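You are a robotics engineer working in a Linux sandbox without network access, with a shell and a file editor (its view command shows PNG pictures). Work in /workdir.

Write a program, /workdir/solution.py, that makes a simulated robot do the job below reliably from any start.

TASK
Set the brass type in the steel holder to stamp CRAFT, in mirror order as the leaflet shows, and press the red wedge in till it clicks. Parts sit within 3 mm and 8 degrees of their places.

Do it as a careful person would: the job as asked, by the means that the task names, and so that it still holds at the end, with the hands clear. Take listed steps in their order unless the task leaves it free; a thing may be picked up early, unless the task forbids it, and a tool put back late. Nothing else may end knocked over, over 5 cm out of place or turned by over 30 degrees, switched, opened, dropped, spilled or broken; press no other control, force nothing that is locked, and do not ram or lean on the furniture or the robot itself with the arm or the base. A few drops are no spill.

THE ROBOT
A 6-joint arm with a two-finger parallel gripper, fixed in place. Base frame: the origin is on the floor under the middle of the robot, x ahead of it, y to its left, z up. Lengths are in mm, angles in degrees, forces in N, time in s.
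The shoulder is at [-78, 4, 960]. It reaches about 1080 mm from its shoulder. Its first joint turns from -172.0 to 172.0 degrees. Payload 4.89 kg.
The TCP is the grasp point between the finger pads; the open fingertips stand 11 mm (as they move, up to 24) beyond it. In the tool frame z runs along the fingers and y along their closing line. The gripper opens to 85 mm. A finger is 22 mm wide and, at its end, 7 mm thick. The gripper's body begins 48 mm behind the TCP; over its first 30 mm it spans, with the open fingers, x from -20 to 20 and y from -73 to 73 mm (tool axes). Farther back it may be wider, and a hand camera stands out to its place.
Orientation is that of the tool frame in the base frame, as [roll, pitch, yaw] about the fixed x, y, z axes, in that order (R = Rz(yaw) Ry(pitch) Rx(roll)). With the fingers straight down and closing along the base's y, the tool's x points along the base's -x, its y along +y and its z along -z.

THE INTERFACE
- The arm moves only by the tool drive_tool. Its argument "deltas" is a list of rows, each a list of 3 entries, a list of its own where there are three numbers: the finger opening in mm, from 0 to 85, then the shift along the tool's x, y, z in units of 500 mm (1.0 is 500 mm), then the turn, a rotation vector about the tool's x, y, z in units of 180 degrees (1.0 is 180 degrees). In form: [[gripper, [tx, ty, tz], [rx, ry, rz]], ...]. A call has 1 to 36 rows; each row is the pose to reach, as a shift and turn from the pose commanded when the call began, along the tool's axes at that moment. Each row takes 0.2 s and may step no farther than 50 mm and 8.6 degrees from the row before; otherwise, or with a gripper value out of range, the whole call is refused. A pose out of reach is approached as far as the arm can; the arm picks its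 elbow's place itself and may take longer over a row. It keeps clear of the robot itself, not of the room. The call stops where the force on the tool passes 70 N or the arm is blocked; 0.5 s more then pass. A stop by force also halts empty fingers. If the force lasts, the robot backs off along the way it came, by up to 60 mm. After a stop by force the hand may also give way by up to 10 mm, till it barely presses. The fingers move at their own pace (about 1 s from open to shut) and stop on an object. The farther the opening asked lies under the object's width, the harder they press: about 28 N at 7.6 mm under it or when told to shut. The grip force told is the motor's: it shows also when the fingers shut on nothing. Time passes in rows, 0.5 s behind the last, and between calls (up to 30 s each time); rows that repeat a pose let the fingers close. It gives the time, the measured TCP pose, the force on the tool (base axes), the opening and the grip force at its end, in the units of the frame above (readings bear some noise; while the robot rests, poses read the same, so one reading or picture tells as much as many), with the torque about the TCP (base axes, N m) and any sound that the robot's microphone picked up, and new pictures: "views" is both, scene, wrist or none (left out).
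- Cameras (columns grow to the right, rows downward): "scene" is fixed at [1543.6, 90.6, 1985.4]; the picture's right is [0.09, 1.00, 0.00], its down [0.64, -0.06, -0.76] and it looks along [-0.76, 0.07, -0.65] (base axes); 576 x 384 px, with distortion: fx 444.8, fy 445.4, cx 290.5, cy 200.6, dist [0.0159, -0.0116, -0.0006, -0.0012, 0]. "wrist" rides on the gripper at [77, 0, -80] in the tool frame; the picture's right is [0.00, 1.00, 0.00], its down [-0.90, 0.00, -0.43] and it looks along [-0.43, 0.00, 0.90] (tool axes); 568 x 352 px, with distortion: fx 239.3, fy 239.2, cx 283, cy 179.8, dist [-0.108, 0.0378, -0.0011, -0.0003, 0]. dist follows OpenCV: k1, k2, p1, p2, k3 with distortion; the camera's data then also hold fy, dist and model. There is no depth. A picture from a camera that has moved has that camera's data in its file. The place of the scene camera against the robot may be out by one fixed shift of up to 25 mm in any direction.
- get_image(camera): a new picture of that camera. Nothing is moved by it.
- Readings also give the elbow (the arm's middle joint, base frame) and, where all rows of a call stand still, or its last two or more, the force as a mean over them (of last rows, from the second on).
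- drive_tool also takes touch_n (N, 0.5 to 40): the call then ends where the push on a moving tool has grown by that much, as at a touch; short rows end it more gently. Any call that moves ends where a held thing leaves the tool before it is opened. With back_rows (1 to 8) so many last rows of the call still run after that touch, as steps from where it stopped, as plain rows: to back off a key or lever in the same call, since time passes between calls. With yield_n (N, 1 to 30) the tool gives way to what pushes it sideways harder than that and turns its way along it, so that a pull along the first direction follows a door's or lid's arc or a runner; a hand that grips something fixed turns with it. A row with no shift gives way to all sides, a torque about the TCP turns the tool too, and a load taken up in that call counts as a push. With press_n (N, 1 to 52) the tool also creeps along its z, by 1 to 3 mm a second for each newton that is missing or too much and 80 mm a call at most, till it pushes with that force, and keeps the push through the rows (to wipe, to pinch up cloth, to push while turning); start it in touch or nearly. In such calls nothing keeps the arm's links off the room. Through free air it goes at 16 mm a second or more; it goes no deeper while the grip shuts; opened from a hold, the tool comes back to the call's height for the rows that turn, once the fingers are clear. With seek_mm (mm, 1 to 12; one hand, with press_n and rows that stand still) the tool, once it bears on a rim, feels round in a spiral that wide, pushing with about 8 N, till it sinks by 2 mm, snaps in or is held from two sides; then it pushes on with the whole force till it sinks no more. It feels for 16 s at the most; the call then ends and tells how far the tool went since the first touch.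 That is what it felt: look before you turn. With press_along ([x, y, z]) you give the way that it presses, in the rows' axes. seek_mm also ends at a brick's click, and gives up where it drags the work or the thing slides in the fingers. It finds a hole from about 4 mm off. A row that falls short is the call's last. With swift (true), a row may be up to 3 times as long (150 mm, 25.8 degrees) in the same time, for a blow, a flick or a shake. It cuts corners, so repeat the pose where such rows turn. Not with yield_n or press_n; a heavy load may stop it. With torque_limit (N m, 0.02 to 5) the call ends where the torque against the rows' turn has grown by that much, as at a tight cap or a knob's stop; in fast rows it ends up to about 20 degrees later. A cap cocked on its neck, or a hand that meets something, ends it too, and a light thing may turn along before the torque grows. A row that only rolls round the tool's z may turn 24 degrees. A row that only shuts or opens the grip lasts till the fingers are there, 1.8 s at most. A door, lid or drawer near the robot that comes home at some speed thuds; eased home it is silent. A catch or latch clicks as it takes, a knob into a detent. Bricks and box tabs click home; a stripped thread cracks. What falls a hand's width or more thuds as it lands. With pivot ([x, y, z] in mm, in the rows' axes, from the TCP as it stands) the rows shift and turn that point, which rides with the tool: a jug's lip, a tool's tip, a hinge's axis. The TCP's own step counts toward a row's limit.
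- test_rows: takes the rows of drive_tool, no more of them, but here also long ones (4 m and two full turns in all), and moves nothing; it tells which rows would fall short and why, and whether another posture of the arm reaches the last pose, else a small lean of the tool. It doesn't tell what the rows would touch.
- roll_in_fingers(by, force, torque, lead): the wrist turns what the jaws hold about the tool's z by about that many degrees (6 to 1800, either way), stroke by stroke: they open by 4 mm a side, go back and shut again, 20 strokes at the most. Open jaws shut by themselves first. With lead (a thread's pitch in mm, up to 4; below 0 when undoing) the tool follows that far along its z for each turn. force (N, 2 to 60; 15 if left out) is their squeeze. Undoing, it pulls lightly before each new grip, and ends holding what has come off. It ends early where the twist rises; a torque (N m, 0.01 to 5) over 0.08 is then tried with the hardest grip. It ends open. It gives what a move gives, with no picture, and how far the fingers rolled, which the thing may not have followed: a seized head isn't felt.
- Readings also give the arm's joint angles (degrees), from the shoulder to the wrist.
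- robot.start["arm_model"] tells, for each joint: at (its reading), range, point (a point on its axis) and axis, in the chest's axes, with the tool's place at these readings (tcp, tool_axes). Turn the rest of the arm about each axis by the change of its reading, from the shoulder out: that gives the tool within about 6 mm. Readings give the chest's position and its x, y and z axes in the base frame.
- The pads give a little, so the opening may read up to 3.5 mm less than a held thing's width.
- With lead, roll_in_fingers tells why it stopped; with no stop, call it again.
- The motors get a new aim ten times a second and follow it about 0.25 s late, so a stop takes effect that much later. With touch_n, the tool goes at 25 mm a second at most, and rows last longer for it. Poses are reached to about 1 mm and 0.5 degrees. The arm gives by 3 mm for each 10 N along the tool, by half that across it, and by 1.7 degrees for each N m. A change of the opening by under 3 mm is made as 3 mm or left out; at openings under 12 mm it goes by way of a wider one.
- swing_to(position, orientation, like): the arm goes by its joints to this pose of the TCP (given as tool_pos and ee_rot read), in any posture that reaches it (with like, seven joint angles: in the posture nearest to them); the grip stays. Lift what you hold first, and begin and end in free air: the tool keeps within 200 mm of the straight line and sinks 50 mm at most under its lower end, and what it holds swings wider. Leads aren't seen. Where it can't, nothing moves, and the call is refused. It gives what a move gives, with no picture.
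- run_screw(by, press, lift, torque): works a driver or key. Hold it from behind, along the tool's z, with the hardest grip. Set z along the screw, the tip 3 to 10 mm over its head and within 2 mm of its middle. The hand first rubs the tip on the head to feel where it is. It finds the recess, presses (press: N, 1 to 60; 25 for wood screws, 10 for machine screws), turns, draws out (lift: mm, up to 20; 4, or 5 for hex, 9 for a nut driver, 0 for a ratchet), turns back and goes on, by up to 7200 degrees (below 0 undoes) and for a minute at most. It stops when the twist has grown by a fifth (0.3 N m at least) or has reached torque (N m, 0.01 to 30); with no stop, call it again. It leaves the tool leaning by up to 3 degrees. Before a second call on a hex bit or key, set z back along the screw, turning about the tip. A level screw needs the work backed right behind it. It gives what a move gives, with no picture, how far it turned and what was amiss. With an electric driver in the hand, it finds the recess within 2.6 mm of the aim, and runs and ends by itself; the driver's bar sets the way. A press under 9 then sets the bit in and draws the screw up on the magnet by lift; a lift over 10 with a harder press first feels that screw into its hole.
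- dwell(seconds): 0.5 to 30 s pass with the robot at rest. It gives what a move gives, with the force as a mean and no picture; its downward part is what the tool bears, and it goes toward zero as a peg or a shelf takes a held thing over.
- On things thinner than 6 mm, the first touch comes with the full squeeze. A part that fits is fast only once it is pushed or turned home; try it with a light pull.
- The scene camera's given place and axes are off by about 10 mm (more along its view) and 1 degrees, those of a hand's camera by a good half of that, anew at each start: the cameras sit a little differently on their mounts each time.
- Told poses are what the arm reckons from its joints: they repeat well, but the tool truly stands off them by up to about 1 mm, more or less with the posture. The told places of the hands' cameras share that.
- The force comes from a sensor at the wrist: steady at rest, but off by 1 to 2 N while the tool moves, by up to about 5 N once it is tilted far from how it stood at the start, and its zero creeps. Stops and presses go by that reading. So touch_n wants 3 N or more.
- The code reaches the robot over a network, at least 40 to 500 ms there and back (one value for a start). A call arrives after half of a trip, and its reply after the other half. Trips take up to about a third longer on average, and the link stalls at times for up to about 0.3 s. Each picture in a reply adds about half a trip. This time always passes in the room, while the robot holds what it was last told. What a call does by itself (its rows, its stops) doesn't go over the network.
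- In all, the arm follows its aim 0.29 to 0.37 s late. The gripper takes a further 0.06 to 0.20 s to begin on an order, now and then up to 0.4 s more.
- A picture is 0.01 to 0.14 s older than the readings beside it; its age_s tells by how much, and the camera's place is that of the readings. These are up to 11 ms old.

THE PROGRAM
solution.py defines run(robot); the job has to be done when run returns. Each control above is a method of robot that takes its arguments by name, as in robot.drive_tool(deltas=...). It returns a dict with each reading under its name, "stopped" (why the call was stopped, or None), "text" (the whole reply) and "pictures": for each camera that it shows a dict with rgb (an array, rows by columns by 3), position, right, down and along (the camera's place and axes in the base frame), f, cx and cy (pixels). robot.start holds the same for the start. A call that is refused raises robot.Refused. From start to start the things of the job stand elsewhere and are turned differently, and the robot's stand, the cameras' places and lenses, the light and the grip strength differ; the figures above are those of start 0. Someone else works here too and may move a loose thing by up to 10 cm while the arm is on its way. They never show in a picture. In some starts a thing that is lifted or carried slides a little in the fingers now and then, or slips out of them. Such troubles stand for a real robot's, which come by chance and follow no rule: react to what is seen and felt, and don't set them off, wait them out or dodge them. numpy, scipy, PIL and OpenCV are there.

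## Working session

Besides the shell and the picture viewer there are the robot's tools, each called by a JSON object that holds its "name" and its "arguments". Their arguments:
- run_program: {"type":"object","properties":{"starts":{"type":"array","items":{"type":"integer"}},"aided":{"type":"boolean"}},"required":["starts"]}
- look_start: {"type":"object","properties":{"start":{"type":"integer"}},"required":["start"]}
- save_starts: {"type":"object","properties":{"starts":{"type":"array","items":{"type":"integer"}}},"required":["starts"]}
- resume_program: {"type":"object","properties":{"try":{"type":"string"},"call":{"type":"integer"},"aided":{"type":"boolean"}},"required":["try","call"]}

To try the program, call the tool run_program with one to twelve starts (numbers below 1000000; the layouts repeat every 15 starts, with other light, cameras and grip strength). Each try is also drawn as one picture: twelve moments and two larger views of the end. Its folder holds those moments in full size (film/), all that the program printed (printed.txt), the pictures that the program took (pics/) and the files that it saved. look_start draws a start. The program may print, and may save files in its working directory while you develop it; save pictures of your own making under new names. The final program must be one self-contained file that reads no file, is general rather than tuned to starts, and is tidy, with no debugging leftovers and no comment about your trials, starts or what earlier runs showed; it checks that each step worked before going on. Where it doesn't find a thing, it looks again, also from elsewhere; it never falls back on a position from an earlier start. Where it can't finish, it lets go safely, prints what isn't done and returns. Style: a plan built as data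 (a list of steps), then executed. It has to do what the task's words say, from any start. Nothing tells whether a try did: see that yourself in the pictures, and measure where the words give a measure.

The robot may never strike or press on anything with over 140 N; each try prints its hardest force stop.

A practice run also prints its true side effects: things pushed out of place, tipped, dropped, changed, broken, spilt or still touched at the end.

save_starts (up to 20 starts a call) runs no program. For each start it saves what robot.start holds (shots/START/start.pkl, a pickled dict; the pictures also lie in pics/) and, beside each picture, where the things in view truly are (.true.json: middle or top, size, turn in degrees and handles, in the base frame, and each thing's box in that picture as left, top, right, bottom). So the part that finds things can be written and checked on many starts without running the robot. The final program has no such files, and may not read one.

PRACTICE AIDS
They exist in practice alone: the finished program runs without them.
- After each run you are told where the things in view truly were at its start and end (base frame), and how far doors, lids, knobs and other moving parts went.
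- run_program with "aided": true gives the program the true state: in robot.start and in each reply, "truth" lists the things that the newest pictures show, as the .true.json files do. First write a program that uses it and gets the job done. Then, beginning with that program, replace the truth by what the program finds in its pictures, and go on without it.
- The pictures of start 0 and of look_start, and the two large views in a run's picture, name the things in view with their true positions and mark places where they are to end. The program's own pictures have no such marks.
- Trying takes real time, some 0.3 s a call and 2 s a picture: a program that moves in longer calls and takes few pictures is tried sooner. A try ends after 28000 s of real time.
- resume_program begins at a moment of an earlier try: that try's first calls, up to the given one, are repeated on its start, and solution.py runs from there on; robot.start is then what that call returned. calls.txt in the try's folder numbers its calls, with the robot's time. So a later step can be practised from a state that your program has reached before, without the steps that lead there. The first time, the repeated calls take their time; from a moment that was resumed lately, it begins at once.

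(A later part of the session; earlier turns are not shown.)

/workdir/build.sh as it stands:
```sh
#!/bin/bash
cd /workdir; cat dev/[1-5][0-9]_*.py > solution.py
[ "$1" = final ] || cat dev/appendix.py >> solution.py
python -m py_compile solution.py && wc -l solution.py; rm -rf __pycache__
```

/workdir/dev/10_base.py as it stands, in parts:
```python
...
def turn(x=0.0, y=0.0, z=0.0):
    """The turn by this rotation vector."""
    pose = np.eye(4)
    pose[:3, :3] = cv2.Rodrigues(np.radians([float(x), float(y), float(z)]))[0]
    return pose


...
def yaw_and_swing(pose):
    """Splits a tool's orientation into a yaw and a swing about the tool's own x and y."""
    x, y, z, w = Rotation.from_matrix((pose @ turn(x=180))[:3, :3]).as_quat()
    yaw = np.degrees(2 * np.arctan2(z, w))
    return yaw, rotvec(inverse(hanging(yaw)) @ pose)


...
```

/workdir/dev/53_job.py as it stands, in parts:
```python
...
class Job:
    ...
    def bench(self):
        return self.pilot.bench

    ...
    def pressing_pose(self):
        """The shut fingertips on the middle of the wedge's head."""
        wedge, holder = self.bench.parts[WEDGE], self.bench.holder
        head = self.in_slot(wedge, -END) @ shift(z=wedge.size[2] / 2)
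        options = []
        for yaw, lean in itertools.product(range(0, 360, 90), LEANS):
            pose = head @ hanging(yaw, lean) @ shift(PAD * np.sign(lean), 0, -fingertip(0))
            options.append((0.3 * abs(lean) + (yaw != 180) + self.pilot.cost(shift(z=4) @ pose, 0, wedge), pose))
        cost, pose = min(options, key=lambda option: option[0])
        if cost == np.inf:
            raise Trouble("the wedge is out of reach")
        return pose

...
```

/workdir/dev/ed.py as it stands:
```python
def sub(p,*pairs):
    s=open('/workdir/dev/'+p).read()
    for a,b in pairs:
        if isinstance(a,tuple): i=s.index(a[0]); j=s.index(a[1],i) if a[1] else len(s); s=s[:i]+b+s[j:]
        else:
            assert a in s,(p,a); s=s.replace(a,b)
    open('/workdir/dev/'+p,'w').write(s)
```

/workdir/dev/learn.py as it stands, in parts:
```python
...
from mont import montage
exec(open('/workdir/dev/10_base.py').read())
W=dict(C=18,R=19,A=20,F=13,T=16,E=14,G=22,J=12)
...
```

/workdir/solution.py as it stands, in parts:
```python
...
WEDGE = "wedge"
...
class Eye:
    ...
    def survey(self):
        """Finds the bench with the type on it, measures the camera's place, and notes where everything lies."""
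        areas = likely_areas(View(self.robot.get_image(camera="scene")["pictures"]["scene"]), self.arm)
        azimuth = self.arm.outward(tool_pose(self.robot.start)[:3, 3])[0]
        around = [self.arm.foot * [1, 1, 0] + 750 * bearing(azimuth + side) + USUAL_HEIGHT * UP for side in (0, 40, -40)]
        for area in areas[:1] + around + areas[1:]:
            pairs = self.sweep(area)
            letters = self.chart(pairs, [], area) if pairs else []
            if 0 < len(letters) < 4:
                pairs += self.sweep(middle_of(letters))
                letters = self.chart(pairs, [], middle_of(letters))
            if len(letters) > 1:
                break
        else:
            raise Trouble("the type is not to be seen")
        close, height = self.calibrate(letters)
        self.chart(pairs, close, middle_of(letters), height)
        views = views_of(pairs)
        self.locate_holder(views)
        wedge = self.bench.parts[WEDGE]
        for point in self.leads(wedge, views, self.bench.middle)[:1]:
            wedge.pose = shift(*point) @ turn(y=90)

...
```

{"name": "run_program", "arguments": {"starts": [230,231,232,233,234,235,236,237,238,239,242,243], "aided": true}}

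```text
start 230: the program ran to its end; ended at 678 s after 352 calls; force stops 0; side effects: none; picture: runs/038_start230/film.png
truly, at the start (base frame, mm): type holder middle [862.0, -250.0, 752.0], turned 86.0 degrees; letter c type middle [932.0, -361.0, 752.0], turned 118.0 degrees; letter r type middle [781.0, -358.0, 752.0], turned -22.0 degrees; letter a type middle [662.0, -225.0, 752.0], turned 11.0 degrees; letter f type middle [941.0, -21.0, 752.0], turned 148.0 degrees; letter t type middle [740.0, -300.0, 752.0], turned -127.0 degrees; locking wedge middle [746.0, -233.0, 748.0], turned -89.0 degrees
truly, at the end (base frame, mm): type holder middle [862.0, -250.0, 752.0], turned 86.0 degrees; letter c type middle [865.0, -207.0, 766.0], turned 86.0 degrees; letter r type middle [863.0, -225.0, 766.0], turned 86.0 degrees; letter a type middle [862.0, -245.0, 766.0], turned 86.0 degrees; letter f type middle [861.0, -262.0, 766.0], turned 86.0 degrees; letter t type middle [860.0, -276.0, 766.0], turned 86.0 degrees; locking wedge middle [859.0, -293.0, 769.0], turned -92.0 degrees; letter j type middle [915.0, -118.0, 762.0], turned -90.0 degrees; type board middle [840.0, -95.0, 747.0], turned -90.0 degrees; leaflet middle [1075.0, -259.0, 873.0], turned -88.0 degrees; letter g type middle [865.0, -72.0, 762.0], turned 90.0 degrees; letter e type middle [815.0, -72.0, 762.0], turned -90.0 degrees; cracked strap middle [1064.0, -594.0, 746.0], turned -82.0 degrees
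CRAFT is set and the wedge has clicked.

start 231: the program ran to its end; ended at 1253 s after 615 calls; force stops 0; side effects: none; picture: runs/038_start231/film.png
truly, at the start (base frame, mm): type holder middle [385.0, 774.0, 752.0], turned -169.0 degrees; letter c type middle [269.0, 710.0, 752.0], turned -73.0 degrees; letter r type middle [357.0, 666.0, 752.0], turned -132.0 degrees; letter a type middle [139.0, 868.0, 752.0], turned -10.0 degrees; letter f type middle [405.0, 691.0, 752.0], turned 94.0 degrees; letter t type middle [304.0, 615.0, 752.0], turned -165.0 degrees; locking wedge middle [541.0, 694.0, 748.0], turned 63.0 degrees; letter e type middle [172.0, 715.0, 762.0], turned 0.0 degrees; type board middle [195.0, 740.0, 747.0], turned 0.0 degrees; letter g type middle [172.0, 765.0, 762.0], turned -180.0 degrees; letter j type middle [218.0, 815.0, 762.0], turned 0.0 degrees
truly, at the end (base frame, mm): type holder middle [385.0, 774.0, 752.0], turned -169.0 degrees; letter c type middle [343.0, 765.0, 766.0], turned -169.0 degrees; letter r type middle [361.0, 769.0, 766.0], turned -169.0 degrees; letter a type middle [380.0, 773.0, 766.0], turned -169.0 degrees; letter f type middle [396.0, 776.0, 766.0], turned -169.0 degrees; letter t type middle [411.0, 779.0, 766.0], turned -169.0 degrees; locking wedge middle [428.0, 782.0, 769.0], turned -170.0 degrees; letter j type middle [218.0, 815.0, 762.0], turned 0.0 degrees; leaflet middle [385.0, 1003.0, 873.0], turned -5.0 degrees; type board middle [195.0, 740.0, 747.0], turned 0.0 degrees; letter g type middle [172.0, 765.0, 762.0], turned -180.0 degrees; letter e type middle [172.0, 715.0, 762.0], turned 0.0 degrees; cracked strap middle [694.0, 964.0, 746.0],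 turned 8.0 degrees; scrap tray middle [800.0, 960.0, 752.0], turned 0.0 degrees
Could not set A: A slipped out of the fingers.
Could not put the wedge in: wedge slipped out of the fingers.
CRAFT is set and the wedge has clicked.

start 232: the program ran to its end; ended at 690 s after 345 calls; force stops 0; side effects: none; picture: runs/038_start232/film.png
truly, at the start (base frame, mm): type holder middle [896.0, -369.0, 752.0], turned 66.0 degrees; letter c type middle [709.0, -249.0, 752.0], turned -143.0 degrees; letter r type middle [818.0, -14.0, 752.0], turned -151.0 degrees; letter a type middle [964.0, -121.0, 752.0], turned 102.0 degrees; letter f type middle [714.0, -201.0, 752.0], turned 154.0 degrees; letter t type middle [879.0, -204.0, 752.0], turned 166.0 degrees; locking wedge middle [817.0, -193.0, 748.0], turned -8.0 degrees
truly, at the end (base frame, mm): type holder middle [896.0, -368.0, 752.0], turned 66.0 degrees; letter c type middle [913.0, -329.0, 766.0], turned 66.0 degrees; letter r type middle [906.0, -346.0, 766.0], turned 66.0 degrees; letter a type middle [898.0, -364.0, 766.0], turned 66.0 degrees; letter f type middle [891.0, -379.0, 766.0], turned 66.0 degrees; letter t type middle [885.0, -392.0, 766.0], turned 66.0 degrees; locking wedge middle [879.0, -408.0, 769.0], turned -114.0 degrees; cracked strap middle [1064.0, -594.0, 746.0], turned -82.0 degrees; leaflet middle [1144.0, -274.0, 873.0], turned -87.0 degrees; type board middle [840.0, -95.0, 747.0], turned -90.0 degrees; letter g type middle [865.0, -72.0, 762.0], turned 90.0 degrees; scrap tray middle [1060.0, -700.0, 752.0], turned -90.0 degrees
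CRAFT is set and the wedge has clicked.

start 233: the program ran to its end; ended at 632 s after 334 calls; force stops 0; side effects: none; picture: runs/038_start233/film.png
truly, at the start (base frame, mm): type holder middle [876.0, -365.0, 752.0], turned -121.0 degrees; letter c type middle [918.0, -245.0, 752.0], turned -34.0 degrees; letter r type middle [673.0, -84.0, 752.0], turned 92.0 degrees; letter a type middle [692.0, -142.0, 752.0], turned -93.0 degrees; letter f type middle [777.0, -333.0, 752.0], turned -74.0 degrees; letter t type middle [667.0, -266.0, 752.0], turned -117.0 degrees; locking wedge middle [834.0, -235.0, 748.0], turned -63.0 degrees
truly, at the end (base frame, mm): type holder middle [876.0, -365.0, 752.0], turned -121.0 degrees; letter c type middle [854.0, -402.0, 766.0], turned -121.0 degrees; letter r type middle [863.0, -386.0, 766.0], turned -121.0 degrees; letter a type middle [874.0, -370.0, 766.0], turned -121.0 degrees; letter f type middle [882.0, -355.0, 766.0], turned -121.0 degrees; letter t type middle [889.0, -343.0, 766.0], turned -121.0 degrees; locking wedge middle [898.0, -328.0, 769.0], turned 59.0 degrees; letter j type middle [915.0, -118.0, 762.0], turned -90.0 degrees; leaflet middle [1117.0, -258.0, 873.0], turned -105.0 degrees; type board middle [840.0, -95.0, 747.0], turned -90.0 degrees; letter g type middle [865.0, -72.0, 762.0], turned 90.0 degrees; letter e type middle [815.0, -72.0, 762.0], turned -90.0 degrees; cracked strap middle [1064.0, -594.0, 746.0], turned -82.0 degrees; scrap tray middle [1060.0, -700.0, 752.0], turned -90.0 degrees
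CRAFT is set and the wedge has clicked.

start 234: the program ran to its end; ended at 671 s after 383 calls; force stops 0; side effects: none; picture: runs/038_start234/film.png
truly, at the start (base frame, mm): type holder middle [875.0, -337.0, 752.0], turned -91.0 degrees; letter c type middle [851.0, -234.0, 752.0], turned -92.0 degrees; letter r type middle [703.0, -82.0, 752.0], turned -72.0 degrees; letter a type middle [790.0, -411.0, 752.0], turned -177.0 degrees; letter f type middle [684.0, -269.0, 752.0], turned 28.0 degrees; letter t type middle [787.0, -272.0, 752.0], turned 39.0 degrees; locking wedge middle [703.0, -187.0, 748.0], turned -2.0 degrees; letter e type middle [815.0, -72.0, 762.0], turned -90.0 degrees; letter g type middle [865.0, -72.0, 762.0], turned 90.0 degrees; type board middle [840.0, -95.0, 747.0], turned -90.0 degrees; letter j type middle [915.0, -118.0, 762.0], turned -90.0 degrees
truly, at the end (base frame, mm): type holder middle [875.0, -338.0, 752.0], turned -91.0 degrees; letter c type middle [875.0, -381.0, 766.0], turned -91.0 degrees; letter r type middle [875.0, -363.0, 766.0], turned -91.0 degrees; letter a type middle [875.0, -343.0, 766.0], turned -91.0 degrees; letter f type middle [876.0, -326.0, 766.0], turned -91.0 degrees; letter t type middle [876.0, -312.0, 766.0], turned -91.0 degrees; locking wedge middle [876.0, -295.0, 769.0], turned 89.0 degrees; letter j type middle [915.0, -118.0, 762.0], turned -90.0 degrees; leaflet middle [1103.0, -247.0, 873.0], turned -92.0 degrees; type board middle [840.0, -95.0, 747.0], turned -90.0 degrees; letter g type middle [865.0, -72.0, 762.0], turned 90.0 degrees; letter e type middle [815.0, -72.0, 762.0], turned -90.0 degrees; cracked strap middle [1064.0, -594.0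, 746.0], turned -82.0 degrees; scrap tray middle [1060.0, -700.0, 752.0], turned -90.0 degrees
CRAFT is set and the wedge has clicked.

start 235: the program ran to its end; ended at 849 s after 399 calls; force stops 0; side effects: none; picture: runs/038_start235/film.png
truly, at the start (base frame, mm): type holder middle [410.0, 785.0, 752.0], turned -89.0 degrees; letter c type middle [213.0, 587.0, 752.0], turned 75.0 degrees; letter r type middle [524.0, 655.0, 752.0], turned 29.0 degrees; letter a type middle [383.0, 616.0, 752.0], turned -56.0 degrees; letter f type middle [229.0, 904.0, 752.0], turned 81.0 degrees; letter t type middle [331.0, 772.0, 752.0], turned 21.0 degrees; locking wedge middle [306.0, 574.0, 748.0], turned 32.0 degrees
truly, at the end (base frame, mm): type holder middle [410.0, 784.0, 752.0], turned -89.0 degrees; letter c type middle [411.0, 741.0, 766.0], turned -89.0 degrees; letter r type middle [411.0, 760.0, 766.0], turned -89.0 degrees; letter a type middle [410.0, 779.0, 766.0], turned -89.0 degrees; letter f type middle [410.0, 796.0, 766.0], turned -89.0 degrees; letter t type middle [410.0, 811.0, 766.0], turned -89.0 degrees; locking wedge middle [410.0, 828.0, 769.0], turned -90.0 degrees; letter j type middle [268.0, 815.0, 762.0], turned 0.0 degrees; type board middle [245.0, 740.0, 747.0], turned 0.0 degrees; letter g type middle [222.0, 765.0, 762.0], turned -180.0 degrees; letter e type middle [222.0, 715.0, 762.0], turned 0.0 degrees; leaflet middle [416.0, 1047.0, 873.0], turned -4.0 degrees; cracked strap middle [744.0, 964.0, 746.0], turned 8.0 degrees
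Could not feel which end of the slot takes the wedge: wedge slipped out of the fingers.
CRAFT is set and the wedge has clicked.

start 236: the program ran to its end; ended at 733 s after 375 calls; force stops 0; side effects: none; picture: runs/038_start236/film.png
truly, at the start (base frame, mm): type holder middle [419.0, 825.0, 752.0], turned -11.0 degrees; letter c type middle [432.0, 897.0, 752.0], turned 120.0 degrees; letter r type middle [422.0, 635.0, 752.0], turned -176.0 degrees; letter a type middle [218.0, 912.0, 752.0], turned 71.0 degrees; letter f type middle [367.0, 737.0, 752.0], turned -129.0 degrees; letter t type middle [355.0, 667.0, 752.0], turned -93.0 degrees; locking wedge middle [460.0, 715.0, 748.0], turned -139.0 degrees
truly, at the end (base frame, mm): type holder middle [419.0, 825.0, 752.0], turned -11.0 degrees; letter c type middle [461.0, 818.0, 766.0], turned -11.0 degrees; letter r type middle [443.0, 821.0, 766.0], turned -11.0 degrees; letter a type middle [424.0, 824.0, 766.0], turned -11.0 degrees; letter f type middle [408.0, 828.0, 766.0], turned -11.0 degrees; letter t type middle [393.0, 830.0, 766.0], turned -11.0 degrees; locking wedge middle [376.0, 833.0, 769.0], turned 170.0 degrees; letter j type middle [257.0, 867.0, 762.0], turned -4.0 degrees; type board middle [230.0, 793.0, 747.0], turned -4.0 degrees; letter g type middle [208.0, 820.0, 762.0], turned 176.0 degrees; letter e type middle [205.0, 770.0, 762.0], turned -4.0 degrees; leaflet middle [444.0, 1066.0, 873.0], turned -5.0 degrees; cracked strap middle [744.0, 1014.0, 746.0], turned 8.0 degrees
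CRAFT is set and the wedge has clicked.

start 237: the program ran to its end; ended at 795 s after 367 calls; force stops 0; side effects: none; picture: runs/038_start237/film.png
truly, at the start (base frame, mm): type holder middle [835.0, -408.0, 752.0], turned 2.0 degrees; letter c type middle [700.0, -367.0, 752.0], turned 75.0 degrees; letter r type middle [795.0, -297.0, 752.0], turned 69.0 degrees; letter a type middle [695.0, -112.0, 752.0], turned -157.0 degrees; letter f type middle [802.0, -252.0, 752.0], turned -20.0 degrees; letter t type middle [846.0, -342.0, 752.0], turned -57.0 degrees; locking wedge middle [952.0, -343.0, 748.0], turned 129.0 degrees; letter e type middle [815.0, -122.0, 762.0], turned -90.0 degrees; type board middle [840.0, -145.0, 747.0], turned -90.0 degrees; letter g type middle [865.0, -122.0, 762.0], turned 90.0 degrees; letter j type middle [915.0, -168.0, 762.0], turned -90.0 degrees
truly, at the end (base frame, mm): type holder middle [836.0, -408.0, 752.0], turned 2.0 degrees; letter c type middle [879.0, -406.0, 766.0], turned 2.0 degrees; letter r type middle [860.0, -407.0, 766.0], turned 2.0 degrees; letter a type middle [841.0, -408.0, 766.0], turned 2.0 degrees; letter f type middle [824.0, -408.0, 766.0], turned 2.0 degrees; letter t type middle [809.0, -409.0, 766.0], turned 2.0 degrees; locking wedge middle [792.0, -409.0, 769.0], turned -178.0 degrees; type board middle [840.0, -145.0, 747.0], turned -90.0 degrees; leaflet middle [1106.0, -330.0, 873.0], turned -92.0 degrees; cracked strap middle [1064.0, -644.0, 746.0], turned -82.0 degrees; scrap tray middle [1060.0, -750.0, 752.0], turned -90.0 degrees
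CRAFT is set and the wedge has clicked.

start 238: the program ran to its end; ended at 647 s after 324 calls; force stops 0; side effects: none; picture: runs/038_start238/film.png
truly, at the start (base frame, mm): type holder middle [422.0, 622.0, 752.0], turned 94.0 degrees; letter c type middle [316.0, 571.0, 752.0], turned -117.0 degrees; letter r type middle [358.0, 701.0, 752.0], turned 92.0 degrees; letter a type middle [250.0, 802.0, 752.0], turned 85.0 degrees; letter f type middle [356.0, 755.0, 752.0], turned 52.0 degrees; letter t type middle [298.0, 827.0, 752.0], turned -163.0 degrees; locking wedge middle [119.0, 827.0, 748.0], turned 158.0 degrees; letter e type middle [122.0, 665.0, 762.0], turned 0.0 degrees; type board middle [145.0, 690.0, 747.0], turned 0.0 degrees; letter g type middle [122.0, 715.0, 762.0], turned -180.0 degrees; letter j type middle [168.0, 765.0, 762.0], turned 0.0 degrees; leaflet middle [321.0, 986.0, 873.0], turned -7.0 degrees
truly, at the end (base frame, mm): type holder middle [422.0, 623.0, 752.0], turned 94.0 degrees; letter c type middle [419.0, 666.0, 766.0], turned 94.0 degrees; letter r type middle [420.0, 647.0, 766.0], turned 94.0 degrees; letter a type middle [421.0, 628.0, 766.0], turned 94.0 degrees; letter f type middle [423.0, 611.0, 766.0], turned 94.0 degrees; letter t type middle [424.0, 597.0, 766.0], turned 94.0 degrees; locking wedge middle [425.0, 579.0, 769.0], turned -86.0 degrees; type board middle [145.0, 690.0, 747.0], turned 0.0 degrees; letter j type middle [168.0, 765.0, 762.0], turned 0.0 degrees; letter e type middle [122.0, 665.0, 762.0], turned 0.0 degrees; letter g type middle [122.0, 715.0, 762.0], turned -180.0 degrees; cracked strap middle [644.0, 914.0, 746.0], turned 8.0 degrees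; leaflet middle [321.0, 986.0, 873.0], turned -7.0 degrees
CRAFT is set and the wedge has clicked.

start 239: the program ran to its end; ended at 1109 s after 555 calls; force stops 0; side effects: none; picture: runs/038_start239/film.png
truly, at the start (base frame, mm): type holder middle [270.0, 797.0, 752.0], turned -83.0 degrees; letter c type middle [279.0, 927.0, 752.0], turned -146.0 degrees; letter r type middle [375.0, 770.0, 752.0], turned -58.0 degrees; letter a type middle [163.0, 648.0, 752.0], turned 39.0 degrees; letter f type middle [295.0, 657.0, 752.0], turned 111.0 degrees; letter t type middle [251.0, 631.0, 752.0], turned 111.0 degrees; locking wedge middle [379.0, 835.0, 748.0], turned -42.0 degrees
truly, at the end (base frame, mm): type holder middle [270.0, 796.0, 752.0], turned -83.0 degrees; letter c type middle [275.0, 754.0, 766.0], turned -83.0 degrees; letter r type middle [273.0, 772.0, 766.0], turned -83.0 degrees; letter a type middle [271.0, 791.0, 766.0], turned -83.0 degrees; letter f type middle [268.0, 808.0, 766.0], turned -83.0 degrees; letter t type middle [266.0, 822.0, 766.0], turned -83.0 degrees; locking wedge middle [264.0, 839.0, 769.0], turned 97.0 degrees; letter j type middle [168.0, 865.0, 762.0], turned 0.0 degrees; type board middle [145.0, 790.0, 747.0], turned 0.0 degrees; letter g type middle [122.0, 815.0, 762.0], turned -180.0 degrees; letter e type middle [122.0, 765.0, 762.0], turned 0.0 degrees; leaflet middle [293.0, 1061.0, 873.0], turned -2.0 degrees; cracked strap middle [644.0, 1014.0, 746.0], turned 8.0 degrees
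Could not feel which end of the slot takes the wedge: wedge slipped out of the fingers.
Could not feel which end of the slot takes the wedge: wedge slipped out of the fingers.
Could not set C: C slipped out of the fingers.
Could not set C: C slipped out of the fingers.
Could not set F: F slipped out of the fingers.
CRAFT is set and the wedge has clicked.

start 242: the program ran to its end; ended at 1516 s after 656 calls; force stops 0; side effects: none; picture: runs/038_start242/film.png
truly, at the start (base frame, mm): type holder middle [792.0, -264.0, 752.0], turned -178.0 degrees; letter c type middle [832.0, -66.0, 752.0], turned 157.0 degrees; letter r type middle [909.0, -259.0, 752.0], turned 72.0 degrees; letter a type middle [905.0, -392.0, 752.0], turned -123.0 degrees; letter f type middle [977.0, -85.0, 752.0], turned 14.0 degrees; letter t type middle [666.0, -236.0, 752.0], turned 142.0 degrees; locking wedge middle [875.0, -341.0, 748.0], turned 11.0 degrees
truly, at the end (base frame, mm): type holder middle [792.0, -264.0, 752.0], turned -178.0 degrees; letter c type middle [749.0, -266.0, 766.0], turned -178.0 degrees; letter r type middle [767.0, -265.0, 766.0], turned -178.0 degrees; letter a type middle [787.0, -264.0, 766.0], turned -178.0 degrees; letter f type middle [804.0, -264.0, 766.0], turned -178.0 degrees; letter t type middle [819.0, -263.0, 766.0], turned -178.0 degrees; locking wedge middle [836.0, -263.0, 769.0], turned -178.0 degrees; type board middle [840.0, -145.0, 747.0], turned -90.0 degrees; letter j type middle [915.0, -168.0, 762.0], turned -90.0 degrees; letter e type middle [815.0, -122.0, 762.0], turned -90.0 degrees; letter g type middle [865.0, -122.0, 762.0], turned 90.0 degrees; leaflet middle [1070.0, -327.0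, 873.0], turned -90.0 degrees
Could not set C: C slipped out of the fingers.
Could not set F: F slipped out of the fingers.
CRAFT is set and the wedge has clicked.

start 243: the program ran to its end; ended at 1058 s after 440 calls; force stops 0; side effects: none; picture: runs/038_start243/film.png
truly, at the start (base frame, mm): type holder middle [348.0, 737.0, 752.0], turned 128.0 degrees; letter c type middle [186.0, 566.0, 752.0], turned -47.0 degrees; letter r type middle [233.0, 597.0, 752.0], turned 7.0 degrees; letter a type middle [482.0, 758.0, 752.0], turned 64.0 degrees; letter f type middle [414.0, 609.0, 752.0], turned 60.0 degrees; letter t type middle [499.0, 673.0, 752.0], turned 131.0 degrees; locking wedge middle [312.0, 610.0, 748.0], turned 54.0 degrees; letter e type middle [172.0, 715.0, 762.0], turned 0.0 degrees; type board middle [195.0, 740.0, 747.0], turned 0.0 degrees
truly, at the end (base frame, mm): type holder middle [348.0, 737.0, 752.0], turned 128.0 degrees; letter c type middle [321.0, 771.0, 766.0], turned 128.0 degrees; letter r type middle [332.0, 756.0, 766.0], turned 128.0 degrees; letter a type middle [344.0, 741.0, 766.0], turned 128.0 degrees; letter f type middle [355.0, 727.0, 766.0], turned 128.0 degrees; letter t type middle [364.0, 716.0, 766.0], turned 128.0 degrees; locking wedge middle [374.0, 703.0, 769.0], turned 128.0 degrees; type board middle [195.0, 740.0, 747.0], turned 0.0 degrees; letter e type middle [172.0, 715.0, 762.0], turned 0.0 degrees; leaflet middle [401.0, 980.0, 873.0], turned -1.0 degrees; cracked strap middle [694.0, 964.0, 746.0], turned 8.0 degrees
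Could not feel which end of the slot takes the wedge: wedge slipped out of the fingers.
CRAFT is set and the wedge has clicked.
```

```bash
cd /workdir; for r in 038_start242 038_start231; do echo == $r; grep -E "pick |slipped|examine|STOP" runs/$r/dev.log | grep -v "fetch\|set_letter\|left the tool" | sed -E 's/G\(\[\[[^]]*\] yaw [-0-9.]* //; s/examine (\w+) \[[^]]*\]/examine \1/' | cut -c1-150 | awk '{$1=$1};1'; done
```

```text
== 038_start242
201.1 examine wedge -> True [[ 874.7 -342.3 749.8] yaw -168.9 tilt 90.0]TRUE [875.0, -341.0, 748.0] yaw 11.0 tilt 90
220.1 pick wedge tilt 120.0] w21 c3.2 dn60) -> True gap 21.2
280.9 examine wedge -> True [[ 858.6 -345. 756.8] yaw 60.0 tilt 0.0]TRUE [859.0, -344.0, 755.0] yaw -120.0 tilt 0
296.1 pick wedge tilt 180.0] w21 c0.2 dn0) -> True gap 21.2
401.4 pick C tilt 180.0] w18 c0.9 dn0) -> True gap 17.6
435.1 examine C -> True [[ 902.2 -315.4 753.3] yaw -149.3 tilt 0.0]TRUE [903.0, -314.0, 752.0] yaw -150.0 tilt 0
452.8 pick C tilt 173.0] w22 c1.1 dn-7) RAISED Trouble('C slipped out of the fingers')
508.8 examine C -> True [[ 918.3 -344.2 752.3] yaw 43.0 tilt 180.0]TRUE [919.0, -344.0, 751.0] yaw -137.0 tilt 90
529.8 pick C tilt 30.0] w18 c3.9 dn60) -> True gap 17.6
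595.2 examine C -> True [[ 707.4 -211.6 752.3] yaw -0.0 tilt 180.0]TRUE [708.0, -210.0, 752.0] yaw 0.0 tilt 180
619.9 pick C tilt 60.0] w22 c3.4 dn-30) -> True gap 22.0
689.3 examine C -> True [[ 707.5 -210.2 750.6] yaw 120.2 tilt 90.0]TRUE [708.0, -209.0, 749.0] yaw -60.0 tilt 90
702.8 pick C tilt 150.0] w22 c4.5 dn-30) -> False gap 34.0
742.5 examine C -> True [[ 707.5 -210.3 750.6] yaw 120.5 tilt 90.0]TRUE [708.0, -209.0, 749.0] yaw -60.0 tilt 90
761.9 pick C tilt 150.0] w22 c4.5 dn-30) -> True gap 22.0
801.7 examine C -> True [[ 709.3 -211.6 753.3] yaw -0.0 tilt 0.0]TRUE [710.0, -210.0, 752.0] yaw 0.0 tilt 0
815.6 pick C tilt 180.0] w22 c1.1 dn0) -> True gap 22.0
902.1 pick R tilt 180.0] w22 c0.8 dn0) -> True gap 22.0
949.9 pick A tilt 173.0] w20 c1.0 dn-7) -> True gap 20.3
985.2 examine A -> True [[ 917.8 -301.3 753.3] yaw -149.7 tilt 0.0]TRUE [918.0, -300.0, 752.0] yaw -150.0 tilt 0
1002.7 pick A tilt 173.0] w22 c1.1 dn-7) -> True gap 22.0
1047.8 pick F tilt 173.0] w22 c3.6 dn-7) -> True gap 22.0
1054.8 lower -18.05 RAISED Trouble('F slipped out of the fingers')
1111.3 examine F -> True [[ 824.6 -265.1 771.2] yaw 171.1 tilt 26.2]TRUE [825.0, -264.0, 770.0] yaw 170.0 tilt 43
1126.4 examine T -> True [[ 703.4 -294. 753.3] yaw 142.7 tilt 0.0]TRUE [704.0, -293.0, 752.0] yaw 142.0 tilt 0
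1137.3 pick F tilt 173.0] w13 c2.7 dn7) -> False gap 25.2
1177.1 examine F -> True [[ 823.5 -265.2 771.5] yaw 165.6 tilt 30.0]TRUE [825.0, -264.0, 770.0] yaw 170.0 tilt 43
1199.5 pick F tilt 173.0] w13 c2.7 dn7) -> True gap 13.1
1234.8 examine F -> True [[ 803.2 -335.2 753.3] yaw 61.3 tilt 0.0]TRUE [804.0, -334.0, 752.0] yaw 62.0 tilt 0
1250.2 pick F tilt 180.0] w22 c1.5 dn0) -> True gap 22.0
1299.2 pick T tilt 180.0] w16 c1.2 dn0) -> True gap 16.0
1334.1 examine T -> True [[ 692.7 -257. 753.3] yaw 30.2 tilt 0.0]TRUE [693.0, -256.0, 752.0] yaw 30.0 tilt 0
1350.7 pick T tilt 180.0] w22 c0.6 dn0) -> True gap 22.0
1420.2 examine wedge -> True [[ 856.6 -348.6 756.8] yaw 60.3 tilt 0.0]TRUE [857.0, -347.0, 755.0] yaw 60.0 tilt 0
1444.4 pick wedge tilt 180.0] w21 c0.4 dn0) -> True gap 21.2
== 038_start231
154.5 examine wedge -> True [[540.8 694.7 748.3] yaw -116.8 tilt 90.0]TRUE [541.0, 694.0, 748.0] yaw 63.0 tilt 90
165.5 pick wedge tilt 120.0] w21 c3.2 dn60) -> False gap 32.3
173.7 examine wedge -> False [[541. 695.1 748.3] yaw -117.2 tilt 90.0]TRUE [639.0, 707.0, 748.0] yaw 60.0 tilt 90
222.7 examine wedge -> True [[638.4 707.4 748.3] yaw -118.1 tilt 90.0]TRUE [639.0, 707.0, 748.0] yaw 60.0 tilt 90
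237.3 pick wedge tilt 120.0] w21 c3.2 dn60) -> True gap 21.1
295.5 examine wedge -> True [[504.7 680.4 755.3] yaw 150.6 tilt 0.0]TRUE [505.0, 680.0, 755.0] yaw -30.0 tilt 0
316.0 pick wedge tilt 180.0] w21 c0.2 dn0) -> True gap 21.1
405.7 pick C tilt 180.0] w18 c0.9 dn0) -> True gap 17.5
430.6 examine C -> True [[294.5 695.6 751.8] yaw -119.6 tilt 0.0]TRUE [295.0, 695.0, 752.0] yaw -120.0 tilt 0
443.8 pick C tilt 180.0] w22 c0.4 dn0) -> True gap 22.1
482.4 pick R tilt 180.0] w22 c0.7 dn0) -> True gap 22.1
528.0 pick A tilt 166.0] w22 c1.8 dn14) RAISED Trouble('A slipped out of the fingers')
590.0 examine A -> True [[134.3 905.8 750.8] yaw 147.0 tilt 180.0]TRUE [135.0, 906.0, 751.0] yaw -33.0 tilt 90
612.2 pick A tilt 30.0] w20 c3.3 dn60) -> True gap 20.5
665.7 examine A -> True [[338.3 681.1 750.8] yaw 30.1 tilt 180.0]TRUE [339.0, 681.0, 752.0] yaw -150.0 tilt 180
685.5 pick A tilt 30.0] w22 c3.0 dn60) -> True gap 22.1
740.5 examine A -> True [[370.5 649.8 750.5] yaw -30.3 tilt 90.0]TRUE [371.0, 649.0, 750.0] yaw 150.0 tilt 90
760.9 pick A tilt 120.0] w22 c3.0 dn60) -> True gap 22.1
792.0 examine A -> True [[339.1 681.4 751.8] yaw -59.9 tilt 0.0]TRUE [340.0, 680.0, 752.0] yaw -60.0 tilt 0
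805.4 pick A tilt 180.0] w22 c0.8 dn0) -> True gap 22.1
848.8 pick F tilt 180.0] w22 c2.0 dn0) -> True gap 22.1
909.9 pick T tilt 180.0] w22 c0.6 dn0) -> True gap 22.1
970.8 examine wedge -> True [[489.1 678.8 755.3] yaw 119.6 tilt 0.0]TRUE [489.0, 678.0, 755.0] yaw 120.0 tilt 0
990.1 pick wedge tilt 180.0] w21 c0.4 dn0) -> True gap 21.1
991.7 gauge RAISED Trouble('wedge slipped out of the fingers')
991.7 put_wedge RAISED Trouble('wedge slipped out of the fingers')
1037.2 examine wedge -> True [[504. 713.5 750.8] yaw 128.5 tilt 90.0]TRUE [504.0, 713.0, 751.0] yaw 129.0 tilt 90
1060.5 pick wedge tilt 90.0] w30 c0.0 dn0) -> True gap 30.0
1114.6 examine wedge -> True [[444.6 665.9 750.8] yaw -90.5 tilt 90.0]TRUE [445.0, 665.0, 751.0] yaw -91.0 tilt 90
1127.2 pick wedge tilt 120.0] w16 c4.2 dn60) -> True gap 15.8
1179.7 examine wedge -> True [[353.6 664.7 755.3] yaw 90.2 tilt 0.0]TRUE [354.0, 664.0, 755.0] yaw -90.0 tilt 0
1195.9 pick wedge tilt 180.0] w21 c0.4 dn0) -> True gap 21.1
```

```bash
cd /workdir && ./build.sh final && python - <<'EOF'
import ast,re,collections
src=open('solution.py').read(); tree=ast.parse(src)
words=collections.Counter(re.findall(r'[A-Za-z_]\w*',src))
names=[n.name for n in ast.walk(tree) if isinstance(n,(ast.FunctionDef,ast.ClassDef))]
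for n in tree.body:
    if isinstance(n,ast.Assign): names+=[x.id for t in n.targets for x in ast.walk(t) if isinstance(x,ast.Name)]
print('unused',[n for n in names if words[n]<2])
for f in ast.walk(tree):
    if isinstance(f,ast.FunctionDef):
        st={x.id for x in ast.walk(f) if isinstance(x,ast.Name) and isinstance(x.ctx,ast.Store)}|{a.arg for a in f.args.args}
        ld={x.id for x in ast.walk(f) if isinstance(x,ast.Name) and isinstance(x.ctx,ast.Load)}
        if st-ld-{'_','self'}: print(f.name,st-ld-{'_','self'})
print('long',[(i+1,len(l)) for i,l in enumerate(src.split('\n')) if len(l)>130])
print([l.strip() for l in src.split('\n') if re.search(r'open\(|pickle|truth|print\(|json',l)])
EOF
grep -n "#" solution.py | grep -v "^[0-9]*:# ---" | cut -c1-170; sed -n '/def draw_in/,/def withdraw/p' solution.py; sed -n 40,195p dev/20_letters.py; sed -n 1,54p dev/40_relief.py
```

```text
1877 solution.py
unused ['run']
yaw_and_swing {'x', 'y'}
pressing_pose {'holder'}
long []
['def is_print(self, point):', 'if not bench.is_print(fit[1][:3, 3])]', 'if letter in WORD and not self.bench.is_print(pose[:3, 3])]', 'if not bench.is_print(pose[:3, 3]) and self.measure_holder(pose @ turn(z=180 * backwards)):', 'points = [(point, weight) for point, weight in points if norm(point - bench.middle) < 500 and not bench.is_print(point)]', 'if moved and part not in (without, self.pilot.held, *bench.seated) and not bench.is_print(pose[:3, 3]):', 'print(f"Could not {says}: {trouble}.")', 'print("Not done: " + "; ".join(undone) + "." if undone else f"{WORD} is set and the wedge has clicked.")']
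99:PAD = 11.0              # half the width of a finger
403:# The middle lines of the mirrored glyphs. The spare sorts are known too, so as not to be mistaken.
524:# Its frame lies in the middle of its top, with x along the slot towards the word's first letter.
609:# A part's frame lies in its middle. Upright, z points up and the part goes into the slot along x.
620:    missed: np.ndarray = None   # where a picture last failed to show it
687:    if part.name != WEDGE:      # a sort's dark face, and glare on its sides, may be in the outline or out of it
779:USUAL_HEIGHT = 750.0    # only to aim the first pictures; the bench's own height is measured
920:HOUSING = 66.0          # the radius of the wrist's housings
921:CROSSING = 42.0         # the hand and its load cross the bench above this height
1042:PERCHES = (0, 18, 36)   # a dropped letter may stand on the bench, on the holder or on the row
1095:    # The first survey
1183:    # The holder
1203:        for _ in range(2):      # its long edges alone fit anywhere along its length
1226:    # The loose parts
1315:            return pose if match > (0.7 if part is self.pilot.held else 0.8) else None     # the fingers cast shade
1340:SPREAD = 12.0           # how much wider than a part the fingers open
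1341:REGRASP = 9.0           # the cost of setting a part down and taking it anew
1346:    pose: np.ndarray    # of the tool, in the part's frame
1349:    lean: float         # of the tool when it sets the part down
1350:    rough: bool = False     # whether it takes no more than what sticks out
1497:                pose = part.pose    # a closer look has found it here all the same
1554:END = SLOT_LENGTH / 2 - 8.2     # how far from the slot's middle the wedge stands at an end
1555:SHOULDER = (SLOT_LENGTH + HOLDER[0]) / 4    # the middle of the top beyond the slot's end
1556:RUN_UP = 6.0                    # a letter goes in this far short of its place and is slid home
1628:        for force in (3.0, 5.5):    # rubbing on the slot's side can pass for the first touch
1701:            if tight and 3 < self.to_floor() < SLOT_DEPTH + 1:    # from here its taper guides it
    def draw_in(self):
        """Where the holder has been moved out of easy reach, hooks the shut fingers in its slot and draws it nearer."""
        pilot, wedge = self.pilot, self.bench.parts[WEDGE]
        for _ in range(6):
            outward = bearing(self.arm.outward(self.bench.holder[:3, 3])[0])
            ends = [shift(*2 * outward) @ self.in_slot(wedge, side * END, 6) for side in (1, -1)]
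            easy = any(abs(grasp.lean) < 10 and all(self.arm.reaches(end @ grasp.pose) for end in ends)
                       for grasp in setting_grasps(wedge))
            if easy or not (hooks := self.hooks(outward)):
                return
            _, pose, way = min(hooks, key=lambda hook: hook[0])
            pilot.travel(pilot.raised(pose, 40), 0)
            pilot.approach(pose)
            stop = self.arm.slide(8 * way - 5 * UP, 2, touch_n=30.0) or self.arm.slide(24 * way, 2, touch_n=30.0)
            self.arm.slide(5 * UP - 6 * way, 2)
            pilot.rise(40)
            self.bench.move_holder(shift(*22 * way) @ self.bench.holder)
            self.eye.locate_holder()
            pilot.check(stop)

    def hooks(self, outward):
        """The ways to draw the holder along one of its axes: the cost, the pose of the hand, and the direction."""
        holder, hooks = self.bench.holder, []
        row_end = SLOT_LENGTH / 2 - sum(part.size[0] for part in self.bench.seated)
        for angle, yaw, lean in itertools.product(range(0, 360, 90), (0, 180), (0, 8, 15, 22, 30, 36)):
            way, x = holder[:3, :3] @ bearing(angle), min(33 * bearing(angle)[0], row_end - 15)
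            heel = np.abs(bearing(angle)) @ (PAD, 7, 0) * np.sin(np.radians(lean))
            depth = (SLOT_DEPTH - 1.5 - heel) / np.cos(np.radians(lean))
            pose = holder @ shift(x) @ turn(*-lean * bearing(angle - 90)) @ hanging(yaw) @ shift(z=depth - fingertip(0))
            cost = 0.25 * lean + 12 * way @ outward + self.pilot.cost(shift(z=SLOT_DEPTH + 3) @ pose, 0, None)
            if way @ outward < -0.4 and x > 14 - SLOT_LENGTH / 2 and cost < np.inf:
                hooks.append((cost, pose, way))
        return hooks

    def withdraw(self):
    slack = np.asarray(slack, float)
    free = np.flatnonzero(slack)
    axes = shift(*pose[:3, 3]) @ turn(z=yaw)
    local = inverse(axes) @ pose

    def moved(values):
        six = np.zeros(6)
        six[free] = values
        return axes @ nudge(six) @ local

    def residuals(values):
        return np.r_[misfit(moved(values)), values / slack[free]]

    values, damping = np.zeros(len(free)), 1e-3
    now = residuals(values)
    for _ in range(steps):
        slopes = np.array([residuals(values + 0.1 * unit) - residuals(values - 0.1 * unit)
                           for unit in np.eye(len(free))]).T / 0.2
        curvature = slopes.T @ slopes
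        for _ in range(6):
            step = -np.linalg.solve(curvature + damping * np.diag(np.diag(curvature)), slopes.T @ now)
            then = residuals(values + step)
            if then @ then < now @ now:
                values, now, damping = values + step, then, damping / 3
                break
            damping = damping * 8 + 0.01
        else:
            break
        if np.abs(step).max() < 0.02:
            break
    return moved(values)


# ---------------------------------------------------------------- the type

WORD = "CRAFT"
TYPE_BODY, TYPE_HEIGHT, GLYPH_HEIGHT, STROKE = 22.0, 23.0, 1.0, 3.2
TYPE_WIDTH = {"C": 17.6, "R": 19.0, "A": 20.4, "F": 13.1, "T": 16.2, "E": 14.0, "G": 22.0, "J": 12.0}
# The middle lines of the mirrored glyphs. The spare sorts are known too, so as not to be mistaken.
STROKES = {
    "C": [[(-6.4, 4.5), (-3.0, 7.0), (-0.1, 7.45), (2.65, 6.6), (4.75, 4.5), (5.9, 1.6),
           (5.9, -1.6), (4.75, -4.5), (2.65, -6.6), (-0.1, -7.45), (-3.0, -7.0), (-6.4, -4.5)]],
    "R": [[(6.6, -9.0), (6.6, 7.4), (-1.9, 7.4), (-4.6, 6.4), (-6.1, 4.4), (-6.1, 2.2), (-4.9, 0.5),
           (-2.6, -0.7), (6.6, -0.7)], [(0.1, -0.5), (-8.0, -8.7)]],
    "A": [[(-8.2, -8.8), (0.0, 7.4), (8.2, -8.8)], [(-5.1, -3.35), (5.1, -3.35)]],
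    "F": [[(3.7, -9.0), (3.7, 7.4), (-5.3, 7.4)], [(3.7, 0.2), (-3.9, 0.2)]],
    "T": [[(-6.8, 7.4), (6.8, 7.4)], [(0.0, 7.4), (0.0, -9.0)]],
    "E": [[(-6.0, 7.4), (4.4, 7.4), (4.4, -7.4), (-6.0, -7.4)], [(4.4, 0.2), (-4.2, 0.2)]],
    "G": [[(-7.0, 5.1), (-2.3, 7.3), (1.6, 7.3), (5.4, 5.8), (8.1, 2.3), (8.1, -2.1), (5.6, -5.6), (1.9, -7.3),
           (-2.1, -7.4), (-5.6, -5.9), (-8.0, -3.3), (-8.0, -0.4), (-0.2, -0.4)]],
    "J": [[(-3.2, 9.0), (-3.2, -4.7), (-1.9, -7.0), (0.2, -7.5), (2.2, -6.2), (3.2, -2.5)]],
}
FACE = shift(z=TYPE_HEIGHT / 2)
GLYPH_GRID = Grid((0, 0), 16, 0.1)


@functools.lru_cache(maxsize=None)
def glyph(letter, blur):
    """The glyph on GLYPH_GRID, blurred by so many mm."""
    image = np.zeros((GLYPH_GRID.count, GLYPH_GRID.count), np.float32)
    for stroke in map(np.array, STROKES[letter]):
        for a, b in zip(stroke[:-1], stroke[1:]):
            side = np.array([a[1] - b[1], b[0] - a[0]]) * STROKE / 2 / norm(b - a)
            bar = GLYPH_GRID.index([a + side, b + side, b - side, a - side])
            cv2.fillConvexPoly(image, np.round(bar).astype(np.int32), 1.0)
        for column, row in np.round(GLYPH_GRID.index(stroke)[1:-1]).astype(int).tolist():
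            cv2.circle(image, (column, row), int(STROKE / 2 / GLYPH_GRID.cell), 1.0, -1)
    return cv2.GaussianBlur(image, (0, 0), blur / GLYPH_GRID.cell)


def standard(values):
    values = values - values.mean()
    return values / (norm(values) + 1e-6)


def glyph_misfit(view, image, letter, pose):
    """A function of the sort's pose: how the picture differs from the glyph, as a vector of length 0 to 2."""
    eye = place(inverse(pose @ FACE), view.eye)
    pixel = norm(eye) / view.focal[0]
    slope = np.clip(eye[:2] / max(eye[2], 1.0), -1.5, 1.5)
    half = np.array([TYPE_WIDTH[letter], TYPE_BODY]) / 2 - np.minimum(0.5 + 1.3 * pixel * np.hypot(1, slope), 1.7)
    x, y = np.meshgrid(*(np.linspace(-h, h, int(3.5 * h)) + raised for h, raised in zip(half, GLYPH_HEIGHT * slope)))
    points = np.c_[x.ravel(), y.ravel(), np.zeros(x.size)]
    expected = standard(sample(glyph(letter, max(round(0.8 * pixel, 1), 0.3)), GLYPH_GRID.index(points)))
    camera = view.pose
    return lambda at: standard(sample(image, view.project(place(at @ FACE, points), camera))) - expected


def fit_letter(views, letter, pose, slack=LEVEL, yaw=0.0):
    """The sort's pose that fits its glyph best, and the correlation there."""
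    misfits = [glyph_misfit(view, view.shine, letter, pose) for view in views]
    pose = fit_pose(lambda at: 60 * np.concatenate([misfit(at) for misfit in misfits]), pose, slack, yaw)
    misfits += [glyph_misfit(view, view.yellow, letter, pose) for view in views]
    return pose, 1 - np.mean([norm(misfit(pose)) ** 2 for misfit in misfits]) / 2


@functools.lru_cache(maxsize=None)
def glyph_bank(blur):
    """Every glyph at every ten degrees on a patch of 1 mm cells: names, patterns and faces."""
    patch = Grid((0, 0), 14, 1.0).points(0).reshape(-1, 3)
    names, patterns, faces = [], [], []
    for letter, yaw in itertools.product(STROKES, range(0, 360, 10)):
        local = place(turn(z=-yaw), patch)
        face = (np.abs(local[:, :2]) < np.array([TYPE_WIDTH[letter], TYPE_BODY]) / 2 - 0.6).all(1)
        pattern = np.zeros(len(patch))
        pattern[face] = standard(sample(glyph(letter, blur), GLYPH_GRID.index(local[face])))
        names.append((letter, yaw))
        patterns.append(pattern)
        faces.append(face)
    return names, np.float32(patterns).T, np.float32(faces).T


def find_letters(view, height, middle=None, half=None, least=0.86):
    """The glyphs that face up at about this height, as (letter, pose, correlation), best first."""
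    drop = view.eye[2] - height
    if middle is None:
        middle, half = view.eye + 0.2 * drop * view.pose[:3, 2], 1.1 * drop
    grid = Grid(middle, half, 1.0)
    image, covered = grid.plan(view, view.shine, height)
    gold = grid.plan(view, (view.yellow ** 2 - 10) / (view.rgb[..., 1] + 12), height)[0]
    brightest, darkest = (morph(image, np.ones((13, 13))) for morph in (cv2.dilate, cv2.erode))
    stroke = (image - cv2.morphologyEx(image, cv2.MORPH_OPEN, np.ones((7, 7))) > 0.18 * image) & (gold > 0.15)
    likely = (darkest < 0.72 * brightest) & (cv2.blur(np.float32(stroke), (17, 17)) > 0.12)
    likely &= cv2.erode(np.uint8(covered), np.ones((19, 19))) > 0
    rows, columns = np.nonzero(likely[14:-14, 14:-14])
    if not len(rows):
        return []
    names, patterns, faces = glyph_bank(round(0.6 + 0.5 * drop / view.focal[0], 1))
    windows = np.lib.stride_tricks.sliding_window_view(image - image.mean(), (29, 29))
    scores = []
    for first in range(0, len(rows), 4000):
        patches = windows[rows[first:first + 4000], columns[first:first + 4000]].reshape(-1, 29 * 29)
        spread = patches ** 2 @ faces - (patches @ faces) ** 2 / faces.sum(0)
        scores.append(patches @ patterns / np.sqrt(np.maximum(spread, 1.0)))
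    scores = np.concatenate(scores)
    yaws = np.array([yaw for _, yaw in names])
    alike = np.array([[a == b for a, _ in names] for b, _ in names]) & (np.abs(wrap(yaws - yaws[:, None])) < 45)
    fits = []
    for _ in range(25):
        k = scores.max(1).argmax()
        top, rivals = scores[k].max(), np.flatnonzero(np.hypot(rows - rows[k], columns - columns[k]) < 9)
        if top < 0.6:
            break
        table = scores[rivals]
        for _ in range(5):
            i, j = np.unravel_index(table.argmax(), table.shape)
            if table[i, j] > max(0.55, top - 0.2):
                point = grid.point(rows[rivals[i]] + 14, columns[rivals[i]] + 14, height - TYPE_HEIGHT / 2)
                fits.append((names[j][0], *fit_letter([view], names[j][0], shift(*point) @ turn(z=yaws[j]))))
            table[:, alike[j]] = 0
        scores[rivals] = 0
    found = []
    for letter, pose, match in sorted(fits, key=lambda fit: -fit[2]):
        if match > least and all(norm((pose - other)[:3, 3]) > 12.5 for _, other, _ in found):
            found.append((letter, pose, match))
    return found


# ---------------------------------------------------------------- the bench

USUAL_HEIGHT = 750.0    # only to aim the first pictures; the bench's own height is measured
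LEVELS = np.array([7, 10, 13, 16, 20, 25, 30, 36, 45, 55, 70, 90, 120, 160, 210, 270, 400])


def relief(left, right):
    """Points on the edges that two pictures, taken side by side at one height, both show."""
    baseline, focal = right.eye - left.eye, left.focal[0]
    u, v = np.meshgrid(np.arange(-480.0, 260), np.arange(-340.0, 340))
    rays = place(turn(z=heading(baseline)), np.stack([u / focal, v / focal, -np.ones_like(u)], -1))
    images, masks = [], []
    for view in (left, right):
        pixels = view.project(view.eye + rays)
        images.append(np.uint8(15 * sample(view.shine, pixels)))
        masks.append(cv2.erode(sample(view.shown(), pixels), np.ones((13, 13))) > 0.5)
    matcher = cv2.StereoSGBM_create(16, 192, 7, 400, 3000, disp12MaxDiff=1, uniquenessRatio=15,
                                    speckleWindowSize=150, speckleRange=1)
    disparity = matcher.compute(*images) / 16
    edge = cv2.blur(np.abs(cv2.Sobel(np.float32(images[0]), -1, 1, 0)) / 8, (3, 3)) > 3.5
    rows, columns = np.nonzero(edge & masks[0] & (disparity > 16))
    disparity = disparity[rows, columns]
    columns_right = np.int32(np.round(columns - disparity))
    windows = [np.lib.stride_tricks.sliding_window_view(np.pad(image, 5), (11, 11)) for image in images]
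    a, b = (np.float32(w[rows, c]).reshape(-1, 121) for w, c in zip(windows, (columns, columns_right)))
    a, b = a - a.mean(1, keepdims=True), b - b.mean(1, keepdims=True)
    alike = (a * b).sum(1) > 0.8 * np.sqrt((a * a).sum(1) * (b * b).sum(1))
    points = left.eye + rays[rows, columns] * (focal * norm(baseline) / disparity)[:, None]
    return points[alike & masks[1][rows, columns_right]]


def likely_areas(view, arm):
    """Where the scene camera sees clusters of brass and red specks on a plain top within reach, best first."""
    ground = cv2.medianBlur(np.uint8(view.rgb), 15).astype(np.float32)
    shade = (view.rgb + 5) / (ground + 5)
    plain = cv2.blur(np.float32(np.abs(shade - 1).max(-1) < 0.15), (21, 21)) > 0.62
    speck = (shade[..., 2] < 0.55) & (shade[..., 0] > 1.45 * shade[..., 2]) & plain & (ground[..., 1] > 70)
    _, _, stats, pixels = cv2.connectedComponentsWithStats(np.uint8(speck))
    small = (stats[:, cv2.CC_STAT_AREA] >= 5) & (stats[:, 2:4].max(1) < 16)
    points = view.ground(np.r_[pixels[small], [view.centre]], USUAL_HEIGHT)[:-1]
    points = [point for point in points if abs(arm.outward(point)[0]) < 130 and 400 < arm.outward(point)[1] < 1080]
    areas = []
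    while points:
        cluster = max(([p for p in points if norm(p - point) < 280] for point in points), key=len)
        if len(cluster) > 1:
            areas.append((np.min(cluster, 0) + np.max(cluster, 0)) / 2)
        points = [p for p in points if norm(p - np.mean(cluster, 0)) > 330]
    return areas


class Bench:
    """What stands on the bench: the holder and the loose parts as blocks, all else as a relief."""
```

```bash
cd /workdir && python - <<'EOF'
exec(open('dev/ed.py').read())
sub('53_job.py',("        wedge, holder = self.bench.parts[WEDGE], self.bench.holder\n        head","        wedge = self.bench.parts[WEDGE]\n        head"))
sub('10_base.py',("    x, y, z, w = Rotation.from_matrix((pose @ turn(x=180))[:3, :3]).as_quat()","    z, w = Rotation.from_matrix((pose @ turn(x=180))[:3, :3]).as_quat()[2:]"))
EOF
./build.sh final; cp solution.py dev/final_b.py; md5sum solution.py
```

```text
1877 solution.py
d1e66fa800fdc6f7e8b242415d083ec6  solution.py
```

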